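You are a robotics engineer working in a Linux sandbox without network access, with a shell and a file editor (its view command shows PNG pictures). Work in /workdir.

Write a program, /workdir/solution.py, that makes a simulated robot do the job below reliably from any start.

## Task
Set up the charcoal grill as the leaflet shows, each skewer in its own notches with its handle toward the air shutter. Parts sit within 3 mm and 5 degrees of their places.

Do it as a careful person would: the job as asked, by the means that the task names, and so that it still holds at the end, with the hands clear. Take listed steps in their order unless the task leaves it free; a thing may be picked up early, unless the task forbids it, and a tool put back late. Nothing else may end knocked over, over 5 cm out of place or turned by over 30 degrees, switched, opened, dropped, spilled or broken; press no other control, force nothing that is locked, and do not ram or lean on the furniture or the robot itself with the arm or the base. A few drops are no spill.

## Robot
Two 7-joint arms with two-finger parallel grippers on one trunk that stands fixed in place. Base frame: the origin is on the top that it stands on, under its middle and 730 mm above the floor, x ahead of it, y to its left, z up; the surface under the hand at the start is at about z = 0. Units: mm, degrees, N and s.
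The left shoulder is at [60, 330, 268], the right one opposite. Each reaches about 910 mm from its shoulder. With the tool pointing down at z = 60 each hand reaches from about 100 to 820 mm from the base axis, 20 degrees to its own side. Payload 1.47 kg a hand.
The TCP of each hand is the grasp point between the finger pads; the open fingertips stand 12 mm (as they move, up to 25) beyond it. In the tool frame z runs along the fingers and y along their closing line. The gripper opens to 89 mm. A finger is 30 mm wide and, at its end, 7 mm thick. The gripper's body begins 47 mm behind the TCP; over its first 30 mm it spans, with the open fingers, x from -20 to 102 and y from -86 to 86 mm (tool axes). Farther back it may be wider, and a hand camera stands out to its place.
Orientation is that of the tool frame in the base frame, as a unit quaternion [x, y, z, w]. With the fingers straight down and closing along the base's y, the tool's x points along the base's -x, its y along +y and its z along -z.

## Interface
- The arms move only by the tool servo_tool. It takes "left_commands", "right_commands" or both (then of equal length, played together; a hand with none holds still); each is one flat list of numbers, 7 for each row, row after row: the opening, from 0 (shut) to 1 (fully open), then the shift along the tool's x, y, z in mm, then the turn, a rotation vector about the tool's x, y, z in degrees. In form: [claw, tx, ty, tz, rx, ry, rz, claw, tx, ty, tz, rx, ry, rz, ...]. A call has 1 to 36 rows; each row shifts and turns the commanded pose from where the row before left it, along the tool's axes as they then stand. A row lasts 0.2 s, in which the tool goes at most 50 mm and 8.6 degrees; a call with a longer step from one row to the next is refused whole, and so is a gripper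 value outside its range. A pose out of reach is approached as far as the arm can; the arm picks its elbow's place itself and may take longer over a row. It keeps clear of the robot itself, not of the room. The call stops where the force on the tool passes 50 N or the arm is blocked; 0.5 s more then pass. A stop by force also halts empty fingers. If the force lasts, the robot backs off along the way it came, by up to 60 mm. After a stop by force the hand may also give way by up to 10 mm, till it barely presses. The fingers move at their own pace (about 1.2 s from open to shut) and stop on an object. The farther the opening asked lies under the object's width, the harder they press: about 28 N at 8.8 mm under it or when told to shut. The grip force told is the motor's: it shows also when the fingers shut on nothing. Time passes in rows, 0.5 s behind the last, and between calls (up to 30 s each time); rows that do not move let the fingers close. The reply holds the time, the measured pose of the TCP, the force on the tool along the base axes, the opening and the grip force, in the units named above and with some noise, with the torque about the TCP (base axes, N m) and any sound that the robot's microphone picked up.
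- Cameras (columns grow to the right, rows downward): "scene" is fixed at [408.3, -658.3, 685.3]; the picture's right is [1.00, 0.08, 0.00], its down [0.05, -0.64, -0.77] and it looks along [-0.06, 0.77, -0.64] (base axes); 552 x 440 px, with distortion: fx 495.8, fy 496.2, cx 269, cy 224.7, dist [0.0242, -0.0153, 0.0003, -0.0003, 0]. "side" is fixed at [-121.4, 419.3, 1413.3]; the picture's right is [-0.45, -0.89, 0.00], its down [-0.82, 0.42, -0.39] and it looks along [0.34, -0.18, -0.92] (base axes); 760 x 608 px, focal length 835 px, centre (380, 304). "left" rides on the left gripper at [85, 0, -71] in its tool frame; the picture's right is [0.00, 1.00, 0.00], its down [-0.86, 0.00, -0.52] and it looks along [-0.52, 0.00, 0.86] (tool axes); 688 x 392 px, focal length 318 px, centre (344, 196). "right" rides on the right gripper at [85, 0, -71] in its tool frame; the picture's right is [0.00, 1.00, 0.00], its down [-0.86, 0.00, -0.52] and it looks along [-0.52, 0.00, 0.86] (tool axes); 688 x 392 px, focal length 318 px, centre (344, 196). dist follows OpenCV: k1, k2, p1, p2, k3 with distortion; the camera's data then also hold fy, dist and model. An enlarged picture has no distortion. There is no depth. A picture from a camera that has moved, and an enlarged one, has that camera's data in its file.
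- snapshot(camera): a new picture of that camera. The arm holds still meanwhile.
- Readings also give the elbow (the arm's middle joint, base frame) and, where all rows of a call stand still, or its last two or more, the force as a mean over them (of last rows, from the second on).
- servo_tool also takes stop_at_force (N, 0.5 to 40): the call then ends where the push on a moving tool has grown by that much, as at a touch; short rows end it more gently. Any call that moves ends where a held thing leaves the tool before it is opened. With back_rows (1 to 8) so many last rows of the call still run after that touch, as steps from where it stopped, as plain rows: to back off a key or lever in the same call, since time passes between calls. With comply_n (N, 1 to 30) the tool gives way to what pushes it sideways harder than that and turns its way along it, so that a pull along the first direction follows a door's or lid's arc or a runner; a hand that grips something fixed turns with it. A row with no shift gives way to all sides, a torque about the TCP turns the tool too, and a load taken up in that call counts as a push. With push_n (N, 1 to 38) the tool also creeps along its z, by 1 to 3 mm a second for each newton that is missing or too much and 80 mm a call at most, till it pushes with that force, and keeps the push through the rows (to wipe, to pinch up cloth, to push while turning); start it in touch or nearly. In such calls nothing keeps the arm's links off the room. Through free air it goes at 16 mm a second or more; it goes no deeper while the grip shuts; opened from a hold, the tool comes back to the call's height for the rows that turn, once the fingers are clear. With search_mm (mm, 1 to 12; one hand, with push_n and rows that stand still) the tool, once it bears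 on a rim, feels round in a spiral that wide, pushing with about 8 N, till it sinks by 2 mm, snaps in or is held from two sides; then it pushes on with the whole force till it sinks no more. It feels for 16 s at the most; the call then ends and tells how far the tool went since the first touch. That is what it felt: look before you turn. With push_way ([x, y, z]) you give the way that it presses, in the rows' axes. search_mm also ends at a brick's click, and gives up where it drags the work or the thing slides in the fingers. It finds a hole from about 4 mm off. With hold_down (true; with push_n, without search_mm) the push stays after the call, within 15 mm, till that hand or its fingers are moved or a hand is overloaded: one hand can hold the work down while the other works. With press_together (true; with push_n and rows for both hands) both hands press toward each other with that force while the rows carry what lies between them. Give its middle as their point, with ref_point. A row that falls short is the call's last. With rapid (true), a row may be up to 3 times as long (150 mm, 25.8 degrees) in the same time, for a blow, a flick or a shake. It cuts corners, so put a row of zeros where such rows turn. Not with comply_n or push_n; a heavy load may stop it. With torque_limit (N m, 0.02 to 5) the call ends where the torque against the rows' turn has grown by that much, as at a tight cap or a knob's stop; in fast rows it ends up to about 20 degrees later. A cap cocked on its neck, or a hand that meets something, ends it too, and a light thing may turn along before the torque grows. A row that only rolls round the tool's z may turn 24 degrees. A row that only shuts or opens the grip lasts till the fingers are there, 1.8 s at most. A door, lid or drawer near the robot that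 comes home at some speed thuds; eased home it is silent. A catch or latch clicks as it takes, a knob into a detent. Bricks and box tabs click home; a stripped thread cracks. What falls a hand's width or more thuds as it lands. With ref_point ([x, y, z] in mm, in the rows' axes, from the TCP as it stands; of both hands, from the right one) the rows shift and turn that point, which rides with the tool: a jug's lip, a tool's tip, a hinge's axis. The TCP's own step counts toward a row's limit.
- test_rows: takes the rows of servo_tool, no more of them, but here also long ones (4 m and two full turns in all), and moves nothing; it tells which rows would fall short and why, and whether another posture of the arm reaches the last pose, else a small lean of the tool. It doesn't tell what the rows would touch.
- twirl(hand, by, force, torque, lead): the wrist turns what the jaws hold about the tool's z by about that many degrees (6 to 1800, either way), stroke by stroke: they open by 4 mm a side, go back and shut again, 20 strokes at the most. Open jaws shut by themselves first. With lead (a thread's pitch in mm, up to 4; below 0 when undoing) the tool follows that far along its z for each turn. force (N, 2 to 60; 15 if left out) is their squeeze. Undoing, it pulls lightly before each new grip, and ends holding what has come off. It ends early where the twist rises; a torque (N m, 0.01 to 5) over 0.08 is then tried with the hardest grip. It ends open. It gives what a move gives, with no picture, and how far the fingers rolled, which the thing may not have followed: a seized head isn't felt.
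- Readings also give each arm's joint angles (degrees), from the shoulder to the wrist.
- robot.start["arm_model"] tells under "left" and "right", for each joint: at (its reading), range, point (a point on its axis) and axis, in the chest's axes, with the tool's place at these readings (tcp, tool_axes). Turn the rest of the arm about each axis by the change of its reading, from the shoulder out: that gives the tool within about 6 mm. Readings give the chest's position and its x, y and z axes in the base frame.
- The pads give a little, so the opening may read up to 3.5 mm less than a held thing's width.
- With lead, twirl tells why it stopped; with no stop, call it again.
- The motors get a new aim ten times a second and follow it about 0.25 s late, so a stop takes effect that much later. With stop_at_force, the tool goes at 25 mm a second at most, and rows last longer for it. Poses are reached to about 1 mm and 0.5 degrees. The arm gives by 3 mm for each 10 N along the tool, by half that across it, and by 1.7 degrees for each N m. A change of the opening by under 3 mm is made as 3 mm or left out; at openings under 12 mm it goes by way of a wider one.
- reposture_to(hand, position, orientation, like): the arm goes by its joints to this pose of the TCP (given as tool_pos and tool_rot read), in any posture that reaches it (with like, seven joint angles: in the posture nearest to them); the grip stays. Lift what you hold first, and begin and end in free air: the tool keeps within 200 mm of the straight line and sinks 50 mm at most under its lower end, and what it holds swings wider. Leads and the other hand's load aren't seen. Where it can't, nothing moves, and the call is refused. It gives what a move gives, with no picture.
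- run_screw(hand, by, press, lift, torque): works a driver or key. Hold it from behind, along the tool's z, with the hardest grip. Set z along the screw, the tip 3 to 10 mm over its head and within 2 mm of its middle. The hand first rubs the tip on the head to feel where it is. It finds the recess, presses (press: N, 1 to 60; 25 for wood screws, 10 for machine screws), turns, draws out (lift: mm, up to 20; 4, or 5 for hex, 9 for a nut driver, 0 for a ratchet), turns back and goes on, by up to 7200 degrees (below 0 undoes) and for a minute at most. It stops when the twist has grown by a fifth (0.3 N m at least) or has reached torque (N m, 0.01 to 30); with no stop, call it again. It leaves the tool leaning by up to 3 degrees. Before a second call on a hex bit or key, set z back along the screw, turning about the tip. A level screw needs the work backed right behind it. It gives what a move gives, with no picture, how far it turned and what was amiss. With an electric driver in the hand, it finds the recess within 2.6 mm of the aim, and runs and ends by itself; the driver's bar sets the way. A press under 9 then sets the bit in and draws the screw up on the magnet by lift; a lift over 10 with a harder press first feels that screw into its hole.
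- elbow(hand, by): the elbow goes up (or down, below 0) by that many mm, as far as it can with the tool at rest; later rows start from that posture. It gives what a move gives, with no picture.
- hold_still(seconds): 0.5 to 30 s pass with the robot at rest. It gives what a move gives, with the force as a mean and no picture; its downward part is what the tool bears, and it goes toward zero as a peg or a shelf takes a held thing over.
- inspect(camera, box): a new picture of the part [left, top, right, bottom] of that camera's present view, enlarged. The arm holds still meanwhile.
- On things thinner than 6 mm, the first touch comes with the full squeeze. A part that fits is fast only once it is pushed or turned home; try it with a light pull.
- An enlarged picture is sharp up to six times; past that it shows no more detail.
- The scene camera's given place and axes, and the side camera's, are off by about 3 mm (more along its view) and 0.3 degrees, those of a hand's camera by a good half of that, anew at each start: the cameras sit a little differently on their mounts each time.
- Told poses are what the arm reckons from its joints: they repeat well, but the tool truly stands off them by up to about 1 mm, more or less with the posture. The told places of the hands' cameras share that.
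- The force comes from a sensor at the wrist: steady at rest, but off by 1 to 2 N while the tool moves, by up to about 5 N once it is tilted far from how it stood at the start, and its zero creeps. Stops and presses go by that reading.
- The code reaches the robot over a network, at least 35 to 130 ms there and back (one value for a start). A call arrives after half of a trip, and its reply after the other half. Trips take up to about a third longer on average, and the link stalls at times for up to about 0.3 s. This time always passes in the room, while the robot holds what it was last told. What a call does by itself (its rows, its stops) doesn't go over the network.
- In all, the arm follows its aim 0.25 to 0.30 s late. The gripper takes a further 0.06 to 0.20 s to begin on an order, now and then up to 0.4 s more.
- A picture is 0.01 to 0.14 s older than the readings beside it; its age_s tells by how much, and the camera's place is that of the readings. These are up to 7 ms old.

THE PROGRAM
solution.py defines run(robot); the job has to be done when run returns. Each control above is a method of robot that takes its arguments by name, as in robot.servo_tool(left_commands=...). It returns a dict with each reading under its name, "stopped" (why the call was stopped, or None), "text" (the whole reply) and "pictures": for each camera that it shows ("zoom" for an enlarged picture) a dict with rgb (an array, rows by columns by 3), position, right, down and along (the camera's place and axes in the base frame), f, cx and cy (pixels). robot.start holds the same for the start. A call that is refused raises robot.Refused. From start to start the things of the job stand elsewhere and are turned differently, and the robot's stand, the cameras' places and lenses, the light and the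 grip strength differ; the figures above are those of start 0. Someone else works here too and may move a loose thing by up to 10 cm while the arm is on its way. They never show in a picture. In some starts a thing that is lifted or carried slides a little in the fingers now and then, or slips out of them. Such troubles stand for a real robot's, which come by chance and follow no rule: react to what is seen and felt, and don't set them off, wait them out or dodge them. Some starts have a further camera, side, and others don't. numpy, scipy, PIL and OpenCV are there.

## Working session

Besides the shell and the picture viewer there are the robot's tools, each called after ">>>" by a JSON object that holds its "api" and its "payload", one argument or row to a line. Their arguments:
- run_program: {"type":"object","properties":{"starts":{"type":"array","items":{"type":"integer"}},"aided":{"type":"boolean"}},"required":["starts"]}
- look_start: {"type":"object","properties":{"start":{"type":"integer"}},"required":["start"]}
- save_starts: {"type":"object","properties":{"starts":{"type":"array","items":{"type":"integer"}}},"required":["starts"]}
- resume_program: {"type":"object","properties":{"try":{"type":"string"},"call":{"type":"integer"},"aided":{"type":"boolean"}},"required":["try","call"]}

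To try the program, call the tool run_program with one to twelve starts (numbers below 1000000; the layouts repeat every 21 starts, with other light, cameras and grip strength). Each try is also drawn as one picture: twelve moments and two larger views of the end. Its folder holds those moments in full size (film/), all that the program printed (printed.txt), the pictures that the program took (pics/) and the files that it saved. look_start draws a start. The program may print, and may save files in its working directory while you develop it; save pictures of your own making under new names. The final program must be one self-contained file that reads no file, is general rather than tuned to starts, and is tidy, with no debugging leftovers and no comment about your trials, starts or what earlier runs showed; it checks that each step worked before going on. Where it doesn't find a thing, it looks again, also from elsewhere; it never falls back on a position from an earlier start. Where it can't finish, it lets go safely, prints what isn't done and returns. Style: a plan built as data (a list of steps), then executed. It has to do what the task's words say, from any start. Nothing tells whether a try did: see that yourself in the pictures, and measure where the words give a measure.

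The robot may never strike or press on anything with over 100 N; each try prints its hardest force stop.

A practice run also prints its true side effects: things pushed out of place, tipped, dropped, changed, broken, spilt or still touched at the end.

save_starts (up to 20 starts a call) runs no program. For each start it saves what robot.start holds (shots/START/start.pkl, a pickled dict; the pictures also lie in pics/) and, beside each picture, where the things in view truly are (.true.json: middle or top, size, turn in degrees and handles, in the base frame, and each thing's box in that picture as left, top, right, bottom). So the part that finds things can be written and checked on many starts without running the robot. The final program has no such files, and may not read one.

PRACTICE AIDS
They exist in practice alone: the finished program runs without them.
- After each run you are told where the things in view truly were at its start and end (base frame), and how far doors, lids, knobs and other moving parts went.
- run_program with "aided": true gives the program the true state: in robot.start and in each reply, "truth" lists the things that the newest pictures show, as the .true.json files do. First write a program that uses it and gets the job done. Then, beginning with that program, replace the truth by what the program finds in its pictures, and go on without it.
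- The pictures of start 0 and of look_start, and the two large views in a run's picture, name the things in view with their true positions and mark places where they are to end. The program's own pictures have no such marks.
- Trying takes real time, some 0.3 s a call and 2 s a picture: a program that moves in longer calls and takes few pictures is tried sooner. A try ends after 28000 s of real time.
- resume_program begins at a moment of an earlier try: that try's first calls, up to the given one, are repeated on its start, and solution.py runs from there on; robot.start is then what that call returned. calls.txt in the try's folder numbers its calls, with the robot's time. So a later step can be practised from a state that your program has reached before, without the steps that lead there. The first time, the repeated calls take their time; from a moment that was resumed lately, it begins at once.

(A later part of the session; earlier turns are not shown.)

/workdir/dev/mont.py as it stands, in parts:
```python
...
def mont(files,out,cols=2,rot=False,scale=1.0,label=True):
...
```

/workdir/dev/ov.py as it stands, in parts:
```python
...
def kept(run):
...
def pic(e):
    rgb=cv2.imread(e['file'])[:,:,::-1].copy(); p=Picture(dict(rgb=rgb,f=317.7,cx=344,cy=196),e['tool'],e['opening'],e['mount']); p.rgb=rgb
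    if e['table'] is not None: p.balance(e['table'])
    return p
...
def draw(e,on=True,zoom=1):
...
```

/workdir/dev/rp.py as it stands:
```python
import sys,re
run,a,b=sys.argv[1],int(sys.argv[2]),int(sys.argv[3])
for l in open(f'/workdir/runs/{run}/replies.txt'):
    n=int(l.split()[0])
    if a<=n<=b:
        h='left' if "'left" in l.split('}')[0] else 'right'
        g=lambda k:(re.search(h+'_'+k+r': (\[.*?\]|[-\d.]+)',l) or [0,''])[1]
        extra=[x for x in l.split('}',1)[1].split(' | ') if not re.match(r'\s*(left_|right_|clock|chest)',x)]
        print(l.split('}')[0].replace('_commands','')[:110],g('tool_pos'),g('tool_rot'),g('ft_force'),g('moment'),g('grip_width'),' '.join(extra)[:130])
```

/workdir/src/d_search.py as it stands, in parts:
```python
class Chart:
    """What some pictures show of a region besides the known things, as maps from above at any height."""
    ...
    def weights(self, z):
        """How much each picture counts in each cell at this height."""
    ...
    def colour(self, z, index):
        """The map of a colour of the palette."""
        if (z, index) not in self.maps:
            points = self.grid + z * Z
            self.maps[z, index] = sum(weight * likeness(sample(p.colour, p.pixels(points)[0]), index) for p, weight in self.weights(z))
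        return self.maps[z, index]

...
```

>>> {"api": "run_program", "payload": {
  "starts": [11,12,16,9]
}}

```text
start 11: the program ran to its end; ended at 636 s after 343 calls; force stops 0; side effects: none; picture: runs/030_start11/film.png
truly, at the start (base frame, mm): clay table grill middle [276.0, 236.0, 62.0], turned 92.0 degrees; iron fire grate middle [121.0, 567.0, 16.0], turned 102.0 degrees; air shutter middle [518.0, 135.0, 4.0], turned 132.0 degrees; notched rail middle [456.0, 472.0, 12.0], turned 87.0 degrees; charcoal stick middle [484.0, -155.0, 13.0], turned -100.0 degrees; notched rail middle [251.0, 569.0, 12.0], turned 83.0 degrees; charcoal stick middle [405.0, -109.0, 13.0], turned 71.0 degrees; chicken skewer middle [262.0, -53.0, 21.0], turned -89.0 degrees; pepper skewer middle [226.0, -187.0, 13.0], turned 90.0 degrees; meatball skewer middle [260.0, 14.0, 21.0], turned -89.0 degrees; shutter stand middle [445.0, 15.0, 20.0], turned -90.0 degrees; skewer plate middle [276.0, -53.0, 5.0], turned -89.0 degrees; leaflet middle [609.0, 502.0, 133.0], turned -84.0 degrees; rail holder middle [375.0, 550.0, 9.0], turned -90.0 degrees
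truly, at the end (base frame, mm): clay table grill middle [276.0, 236.0, 62.0], turned 92.0 degrees; iron fire grate middle [121.0, 567.0, 16.0], turned 102.0 degrees; air shutter middle [580.0, 48.0, 13.0], turned 30.0 degrees; notched rail middle [456.0, 472.0, 12.0], turned 87.0 degrees; charcoal stick middle [484.0, -155.0, 13.0], turned -100.0 degrees; notched rail middle [251.0, 569.0, 12.0], turned 83.0 degrees; charcoal stick middle [405.0, -109.0, 13.0], turned 71.0 degrees; chicken skewer middle [262.0, -53.0, 21.0], turned -89.0 degrees; pepper skewer middle [226.0, -187.0, 13.0], turned 90.0 degrees; meatball skewer middle [260.0, 14.0, 21.0], turned -89.0 degrees; shutter stand middle [441.0, 13.0, 20.0], turned -88.0 degrees; skewer plate middle [276.0, -53.0, 5.0], turned -89.0 degrees
air shutter into its guides: the air shutter slipped out of the fingers
air shutter into its guides: the air shutter has been moved
air shutter into its guides: the air shutter has been moved
air shutter into its guides: the air shutter has been moved
air shutter into its guides: the air shutter has been moved
air shutter into its guides: the air shutter has been moved
air shutter into its guides: the air shutter has been moved
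air shutter into its guides: the air shutter has been moved
air shutter into its guides: the air shutter has been moved
Not done: air shutter into its guides; grate onto the ledges; first charcoal stick onto the grate; second charcoal stick onto the grate; back rail into its brackets; front rail into its brackets; chicken skewer into the left notches; pepper skewer into the middle notches; meatball skewer into the right notches

start 12: the program ran to its end; ended at 2018 s after 1229 calls; force stops 0; side effects: none; picture: runs/030_start12/film.png
truly, at the start (base frame, mm): clay table grill middle [253.0, 187.0, 62.0], turned 178.0 degrees; iron fire grate middle [238.0, 508.0, 16.0], turned 79.0 degrees; air shutter middle [398.0, 24.0, 4.0], turned 85.0 degrees; notched rail middle [453.0, 380.0, 12.0], turned -96.0 degrees; charcoal stick middle [418.0, -277.0, 13.0], turned -116.0 degrees; notched rail middle [399.0, 450.0, 20.0], turned -90.0 degrees; charcoal stick middle [644.0, -204.0, 13.0], turned 147.0 degrees; chicken skewer middle [216.0, -174.0, 21.0], turned -76.0 degrees; pepper skewer middle [229.0, -258.0, 21.0], turned 72.0 degrees; meatball skewer middle [150.0, -92.0, 21.0], turned -105.0 degrees; shutter stand middle [406.0, -65.0, 20.0], turned -67.0 degrees; skewer plate middle [230.0, -171.0, 5.0], turned -76.0 degrees; leaflet middle [620.0, 276.0, 133.0], turned -94.0 degrees
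truly, at the end (base frame, mm): clay table grill middle [253.0, 187.0, 62.0], turned 178.0 degrees; iron fire grate middle [253.0, 184.0, 82.0], turned -2.0 degrees; air shutter middle [256.0, 265.0, 60.0], turned 178.0 degrees; notched rail middle [251.0, 125.0, 124.0], turned 178.0 degrees; charcoal stick middle [316.0, 181.0, 84.0], turned 178.0 degrees; notched rail middle [255.0, 242.0, 124.0], turned 178.0 degrees; charcoal stick middle [193.0, 185.0, 84.0], turned 178.0 degrees; chicken skewer middle [319.0, 193.0, 129.0], turned 178.0 degrees; pepper skewer middle [254.0, 196.0, 129.0], turned 178.0 degrees; meatball skewer middle [150.0, -92.0, 21.0], turned -105.0 degrees; leaflet middle [620.0, 276.0, 133.0], turned -94.0 degrees; rail holder middle [374.0, 450.0, 9.0], turned -90.0 degrees; shutter stand middle [406.0, -65.0, 20.0], turned -67.0 degrees
first charcoal stick onto the grate: the charcoal stick has been moved
chicken skewer into the left notches: the left arm has no free way
first charcoal stick onto the grate: the charcoal stick is not in its place
first charcoal stick onto the grate: the charcoal stick is not to be seen
first charcoal stick onto the grate: the charcoal stick is not to be seen
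first charcoal stick onto the grate: the charcoal stick is not to be seen
first charcoal stick onto the grate: the charcoal stick is not to be seen
first charcoal stick onto the grate: the charcoal stick is not to be seen
first charcoal stick onto the grate: the charcoal stick is not to be seen
first charcoal stick onto the grate: the charcoal stick is not to be seen
first charcoal stick onto the grate: the charcoal stick is not to be seen
Not done: first charcoal stick onto the grate; meatball skewer into the right notches

start 16: the program ran to its end; ended at 126 s after 60 calls; force stops 1, the hardest at 115 N; side effects: none; picture: runs/030_start16/film.png
truly, at the start (base frame, mm): clay table grill middle [291.0, -177.0, 62.0], turned -95.0 degrees; iron fire grate middle [153.0, 145.0, 16.0], turned -15.0 degrees; air shutter middle [523.0, -198.0, 4.0], turned -53.0 degrees; notched rail middle [468.0, 27.0, 12.0], turned 88.0 degrees; charcoal stick middle [499.0, -523.0, 13.0], turned 139.0 degrees; notched rail middle [131.0, -160.0, 12.0], turned -84.0 degrees; charcoal stick middle [628.0, -302.0, 13.0], turned -98.0 degrees; chicken skewer middle [150.0, -447.0, 13.0], turned -97.0 degrees; pepper skewer middle [256.0, -586.0, 19.0], turned -136.0 degrees; meatball skewer middle [273.0, -370.0, 21.0], turned 90.0 degrees; leaflet middle [635.0, 84.0, 133.0], turned -92.0 degrees; rail holder middle [375.0, 150.0, 9.0], turned -90.0 degrees; shutter stand middle [445.0, -385.0, 20.0], turned -90.0 degrees
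truly, at the end (base frame, mm): clay table grill middle [291.0, -177.0, 62.0], turned -95.0 degrees; iron fire grate middle [153.0, 145.0, 16.0], turned -15.0 degrees; air shutter middle [523.0, -198.0, 4.0], turned -53.0 degrees; notched rail middle [468.0, 27.0, 12.0], turned 88.0 degrees; charcoal stick middle [499.0, -523.0, 13.0], turned 139.0 degrees; notched rail middle [131.0, -160.0, 12.0], turned -84.0 degrees; charcoal stick middle [628.0, -302.0, 13.0], turned -98.0 degrees; chicken skewer middle [150.0, -447.0, 13.0], turned -97.0 degrees; pepper skewer middle [256.0, -586.0, 19.0], turned -136.0 degrees; meatball skewer middle [273.0, -370.0, 21.0], turned 90.0 degrees
the left arm was stopped on its way: stopped (left hand): the force on the tool passed its limit at 115 N (the readings are from after the stop); the commanded pose is now the measured one
Not done: air shutter into its guides; grate onto the ledges; first charcoal stick onto the grate; second charcoal stick onto the grate; back rail into its brackets; front rail into its brackets; chicken skewer into the left notches; pepper skewer into the middle notches; meatball skewer into the right notches

start 9: the program ran to its end; ended at 2682 s after 1517 calls; force stops 0; side effects: none; picture: runs/030_start9/film.png
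truly, at the start (base frame, mm): clay table grill middle [281.0, 180.0, 62.0], turned -1.0 degrees; iron fire grate middle [210.0, 492.0, 16.0], turned 92.0 degrees; air shutter middle [145.0, 26.0, 4.0], turned 44.0 degrees; notched rail middle [339.0, 423.0, 20.0], turned -79.0 degrees; charcoal stick middle [430.0, -325.0, 13.0], turned -56.0 degrees; notched rail middle [115.0, 541.0, 12.0], turned -90.0 degrees; charcoal stick middle [460.0, 45.0, 13.0], turned 29.0 degrees; chicken skewer middle [288.0, -273.0, 21.0], turned -139.0 degrees; pepper skewer middle [587.0, -39.0, 13.0], turned 78.0 degrees; meatball skewer middle [208.0, -134.0, 21.0], turned -73.0 degrees; shutter stand middle [395.0, -85.0, 20.0], turned -90.0 degrees; skewer plate middle [241.0, -194.0, 5.0], turned -73.0 degrees; leaflet middle [583.0, 304.0, 133.0], turned -91.0 degrees; rail holder middle [363.0, 428.0, 9.0], turned -79.0 degrees
truly, at the end (base frame, mm): clay table grill middle [281.0, 180.0, 62.0], turned -1.0 degrees; iron fire grate middle [281.0, 182.0, 82.0], turned -1.0 degrees; air shutter middle [279.0, 103.0, 60.0], turned -1.0 degrees; notched rail middle [282.0, 243.0, 124.0], turned -1.0 degrees; charcoal stick middle [343.0, 184.0, 84.0], turned -1.0 degrees; notched rail middle [115.0, 541.0, 12.0], turned -90.0 degrees; charcoal stick middle [219.0, 185.0, 84.0], turned -1.0 degrees; chicken skewer middle [288.0, -273.0, 21.0], turned -139.0 degrees; pepper skewer middle [587.0, -39.0, 13.0], turned 78.0 degrees; meatball skewer middle [208.0, -134.0, 21.0], turned -73.0 degrees; rail holder middle [363.0, 428.0, 9.0], turned -79.0 degrees
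air shutter into its guides: the air shutter slipped out of the fingers
air shutter into its guides: the air shutter has slid in the fingers
first charcoal stick onto the grate: the charcoal stick has slid in the fingers
second charcoal stick onto the grate: the charcoal stick slipped out of the fingers
front rail into its brackets: the rail is not to be seen
front rail into its brackets: the rail is not to be seen
front rail into its brackets: the rail is not to be seen
front rail into its brackets: the rail is not to be seen
front rail into its brackets: the rail is not to be seen
front rail into its brackets: the rail is not to be seen
front rail into its brackets: the rail is not to be seen
front rail into its brackets: the rail is not to be seen
front rail into its brackets: the rail is not to be seen
front rail into its brackets: the rail is not to be seen
Not done: front rail into its brackets; chicken skewer into the left notches; pepper skewer into the middle notches; meatball skewer into the right notches
```

```bash
cd /workdir; cut -c1-200 runs/030_start16/log.txt | tail -12; python3 dev/rp.py 030_start16 48 61; grep -n "^5[0-9] \|^60 " runs/030_start16/replies.txt | sed -E 's/.*(left_joint angles: [^|]*).*/\1/' 
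```

```text
[45 72s] seen grate [153.8 144.6  -0.1] 164.7 up [ 0.01 -0.01  1.  ] 0.34
[45 72s] seen pepper skewer [ 265.6 -596.2   17.8] -135.2 up [ 0.   -0.07  1.  ] 0.24
[45 72s] seen chicken skewer [ 162.1 -448.7   13.9] -96.7 up [-0. -0.  1.] 0.18
[45 72s] seen meatball skewer [ 258.5 -370.2   22.3] 90.1 up [0.   0.01 1.  ] 0.23
[45 72s] seen rail [469.7  27.1  -2.1] 88.1 up [ 0.   -0.02  1.  ] 0.23
[45 72s] seen rail [ 129.9 -160.8   -4.2] 96.4 up [-0.    0.01  1.  ] 0.15
[45 72s] seen charcoal stick [ 629.3 -301.5   14. ] 171.0 up [0.   0.01 1.  ] 0.29
[45 72s] seen charcoal stick [ 500.  -523.8   12.7] 48.6 up [0. 0. 1.] 0.24
[45 72s] seen air shutter [ 560.7 -169.1    2.9] -52.2 up [0.   0.96 0.29] 0.3
[56 120s] seen rail [ 132.  -159.5    0.1] 96.6 up [0.   0.01 1.  ] 0.21
[60 126s] STOPPED reposture_to stopped (left hand): the force on the tool passed its limit at 115 N (the readings are from after the stop); the commanded pose is now the measured one
[60 126s] cpu 49.37
48 reposture_to {'hand': 'right' [-98.1, -910.5, 355.5] [0.93, 0.367, 0.001, -0.001] [0.0, 0.0, -0.4] [0.0, 0.02, 0.0] 88.8 head pan, tilt: [-24.8, 64.6]

49 reposture_to {'hand': 'left' [463.3, 240.3, 402.4] [0.953, -0.3, 0.012, 0.038] [0.3, 0.0, 0.4] [0.01, 0.03, -0.01] 88.8 head pan, tilt: [-24.8, 64.6]

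50 reposture_to {'hand': 'left' [392.6, 13.1, 297.0] [0.998, -0.027, -0.032, 0.054] [0.2, -0.2, 0.5] [0.04, 0.01, 0.0] 88.8 head pan, tilt: [-24.8, 64.6]

51 reposture_to {'hand': 'left' [191.8, -125.2, 189.1] [0.963, 0.258, -0.075, 0.019] [0.1, -0.2, 0.3] [0.03, -0.03, 0.0] 88.8 head pan, tilt: [-24.8, 64.6]

52 hold_still {'seconds': 0.7 [-96.4, -911.0, 356.3] [0.93, 0.367, 0.001, 0.0] [0.0, 0.3, -0.1] [-0.05, -0.01, 0.0] 88.8 head pan, tilt: [-24.8, 64.6]

54 reposture_to {'hand': 'left' [191.9, -196.6, 189.7] [0.963, -0.258, -0.077, -0.02] [0.1, -0.5, 0.3] [0.07, -0.02, 0.01] 88.8 head pan, tilt: [-24.8, 64.6]

55 hold_still {'seconds': 0.7 [-96.5, -911.0, 356.3] [0.93, 0.367, 0.001, 0.0] [0.1, 0.2, -0.1] [-0.04, 0.01, 0.0] 88.8 head pan, tilt: [-24.8, 64.6]

57 reposture_to {'hand': 'left' [396.9, 134.2, 313.3] [0.992, 0.117, -0.037, 0.004] [0.5, -0.8, 0.7] [0.13, 0.03, -0.01] 88.8 head pan, tilt: [-24.8, 64.6]

58 reposture_to {'hand': 'left' [278.1, 395.0, 327.2] [0.874, 0.486, 0.002, 0.001] [0.0, -0.1, 0.5] [0.01, -0.01, -0.01] 88.8 head pan, tilt: [-24.8, 64.6]

59 reposture_to {'hand': 'left' [301.8, 581.5, 398.8] [0.722, 0.691, -0.001, 0.0] [0.3, 0.0, 0.3] [0.01, 0.03, 0.0] 88.8 head pan, tilt: [-24.8, 64.6]

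60 reposture_to {'hand': 'left' [288.6, 633.5, 408.5] [0.679, 0.734, 0.007, -0.005] [-1.9, -7.0, 1.4] [0.72, -0.14, 0.2] 88.8 head pan, tilt: [-24.8, 64.6] stops so far: 1, the hardest at 115 N stopped (left hand): the force on the tool passed its limit at
left_joint angles: [38.1, -4.7, 2.0, 111.3, 7.7, 72.6, 34.7] 
left_joint angles: [51.3, 2.3, 19.2, 121.7, 9.8, 55.0, 94.9] 
left_joint angles: [51.3, 2.2, 19.1, 121.8, 9.9, 54.9, 94.7] 
left_joint angles: [72.0, 20.9, 1.7, 95.1, 6.0, 70.7, 41.3] 
left_joint angles: [72.0, 20.8, 1.7, 95.2, 6.0, 70.6, 41.4] 
left_joint angles: [26.6, -14.7, 1.7, 117.6, 3.3, 80.3, 41.0] 
left_joint angles: [-16.7, -50.2, 0.1, 140.2, 0.1, 89.9, 41.4] 
left_joint angles: [-44.7, -23.1, -1.1, 111.3, -0.4, 91.9, 41.9] 
left_joint angles: [-51.5, -17.7, -0.9, 105.4, -0.8, 91.4, 42.1] 
```

View /workdir/runs/030_start16/film.png

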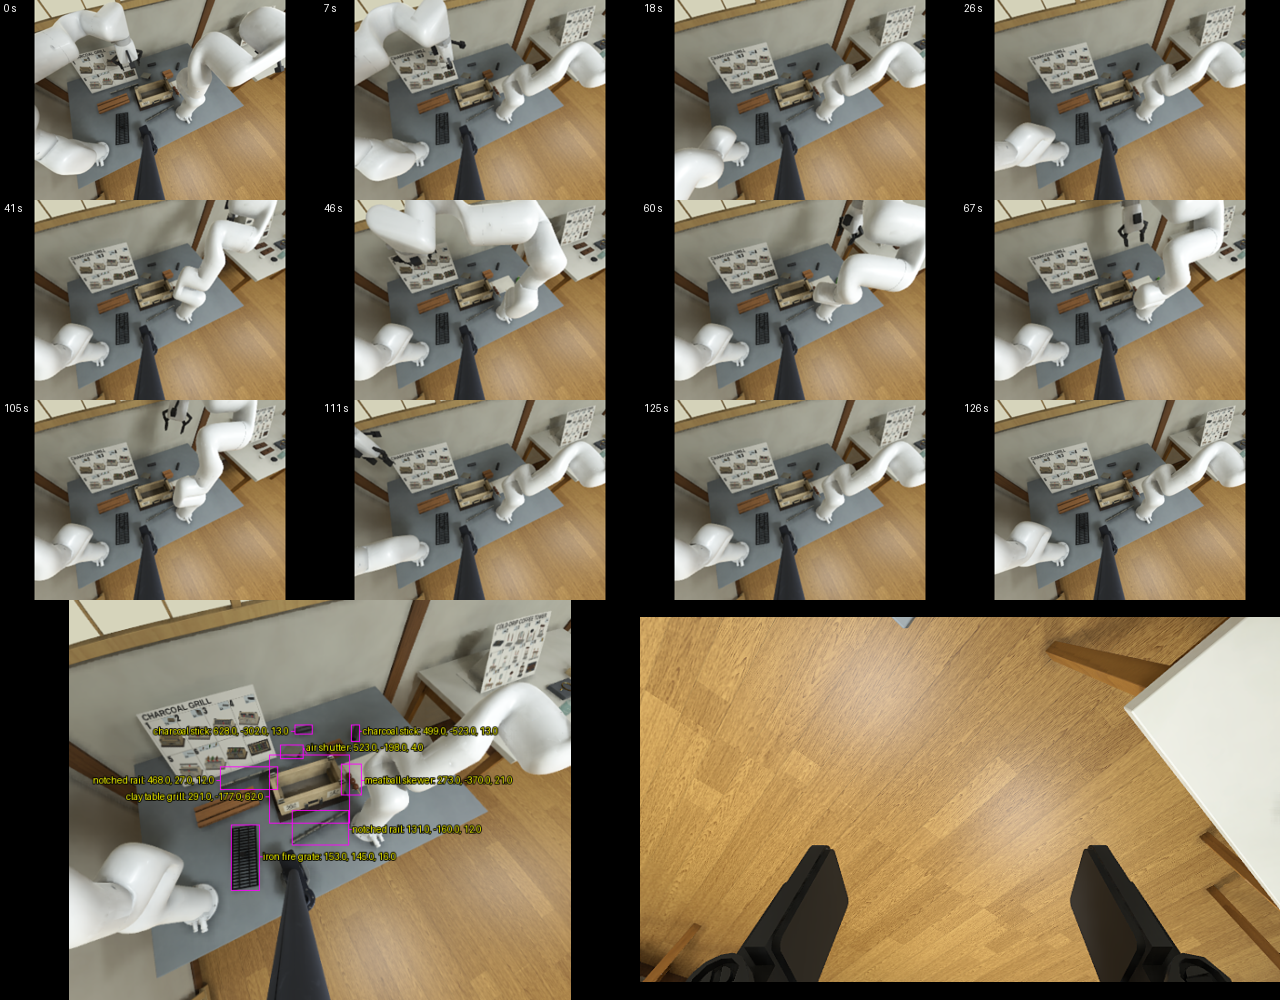

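```bash
cd /workdir; cat > dev/a.py <<'EOF'
from ov import *
for run in ('030_start16','016_start16','030_start9','030_start11','030_start12'):
    K=kept(run); n=next(i for i,e in enumerate(K) if e['things']); print(run,K[n]['bounds'],n)
    ps=[pic(e) for e in K[:n]]
    chart = Chart(ps, (150, -1000), (700, 1100)); ys = chart.grid[0, :, 1]
    shown = sum(weight for _, weight in chart.weights(0)).sum(0); c=chart.colour(0,0).sum(0)
    print(' '.join(f'{y:.0f}:{a:.0f}/{b:.0f}' for y,a,b in list(zip(ys,c,shown))[::15]))
    if run=='030_start16': mont([draw(e,False) for e in K[:5]],'v/a.png',2)
EOF
dev/py dev/a.py
```

```text
030_start16 (array([  20., -802.]), array([730., 478.])) 10
-1000:0/109 -940:0/107 -880:0/103 -820:0/99 -760:0/116 -700:0/120 -640:0/122 -580:20/125 -520:17/125 -460:16/127 -400:13/128 -340:14/127 -280:19/129 -220:13/129 -160:13/129 -100:10/130 -40:11/130 20:27/131 80:27/130 140:23/130 200:31/129 260:31/129 320:52/128 380:74/128 440:78/127 500:1/126 560:2/125 620:3/123 680:7/123 740:9/117 800:12/104 860:11/101 920:12/105 980:12/109 1040:13/109
016_start16 (array([  20., -802.]), array([730., 478.])) 10
-1000:0/109 -940:1/107 -880:2/102 -820:2/99 -760:28/116 -700:28/120 -640:28/122 -580:35/125 -520:40/125 -460:38/127 -400:38/128 -340:50/127 -280:51/129 -220:41/129 -160:38/129 -100:30/130 -40:28/130 20:45/131 80:37/130 140:34/130 200:45/129 260:43/129 320:64/128 380:88/128 440:92/127 500:3/125 560:5/125 620:4/123 680:8/123 740:10/117 800:10/104 860:9/101 920:11/105 980:12/109 1040:14/109
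030_start9 (array([  20., -502.]), array([730., 778.])) 10
-1000:30/109 -940:29/107 -880:27/102 -820:27/99 -760:0/115 -700:2/120 -640:1/122 -580:1/125 -520:1/125 -460:80/127 -400:88/128 -340:80/127 -280:61/129 -220:64/129 -160:63/129 -100:52/130 -40:44/130 20:50/131 80:50/130 140:26/130 200:25/129 260:22/129 320:32/128 380:38/128 440:30/127 500:36/126 560:39/125 620:41/123 680:37/121 740:37/117 800:6/106 860:20/102 920:24/106 980:34/109 1040:39/109
030_start11 (array([  20., -402.]), array([730., 878.])) 10
-1000:21/109 -940:20/107 -880:23/103 -820:22/99 -760:25/116 -700:2/120 -640:1/122 -580:0/126 -520:1/125 -460:0/127 -400:112/128 -340:100/127 -280:93/129 -220:90/129 -160:82/129 -100:68/130 -40:72/130 20:54/131 80:72/130 140:44/130 200:52/129 260:49/129 320:34/128 380:27/128 440:33/127 500:37/126 560:37/125 620:41/123 680:41/123 740:64/117 800:66/106 860:65/102 920:8/106 980:10/109 1040:13/109
030_start12 (array([  20., -502.]), array([730., 778.])) 10
-1000:27/109 -940:26/108 -880:26/103 -820:25/100 -760:0/116 -700:1/120 -640:1/122 -580:1/126 -520:0/125 -460:83/127 -400:94/128 -340:93/127 -280:64/129 -220:56/129 -160:59/129 -100:50/130 -40:51/130 20:52/131 80:50/130 140:31/129 200:31/129 260:25/129 320:39/128 380:51/128 440:32/127 500:37/126 560:41/125 620:56/123 680:56/122 740:59/117 800:5/106 860:17/102 920:18/106 980:26/109 1040:30/109
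```

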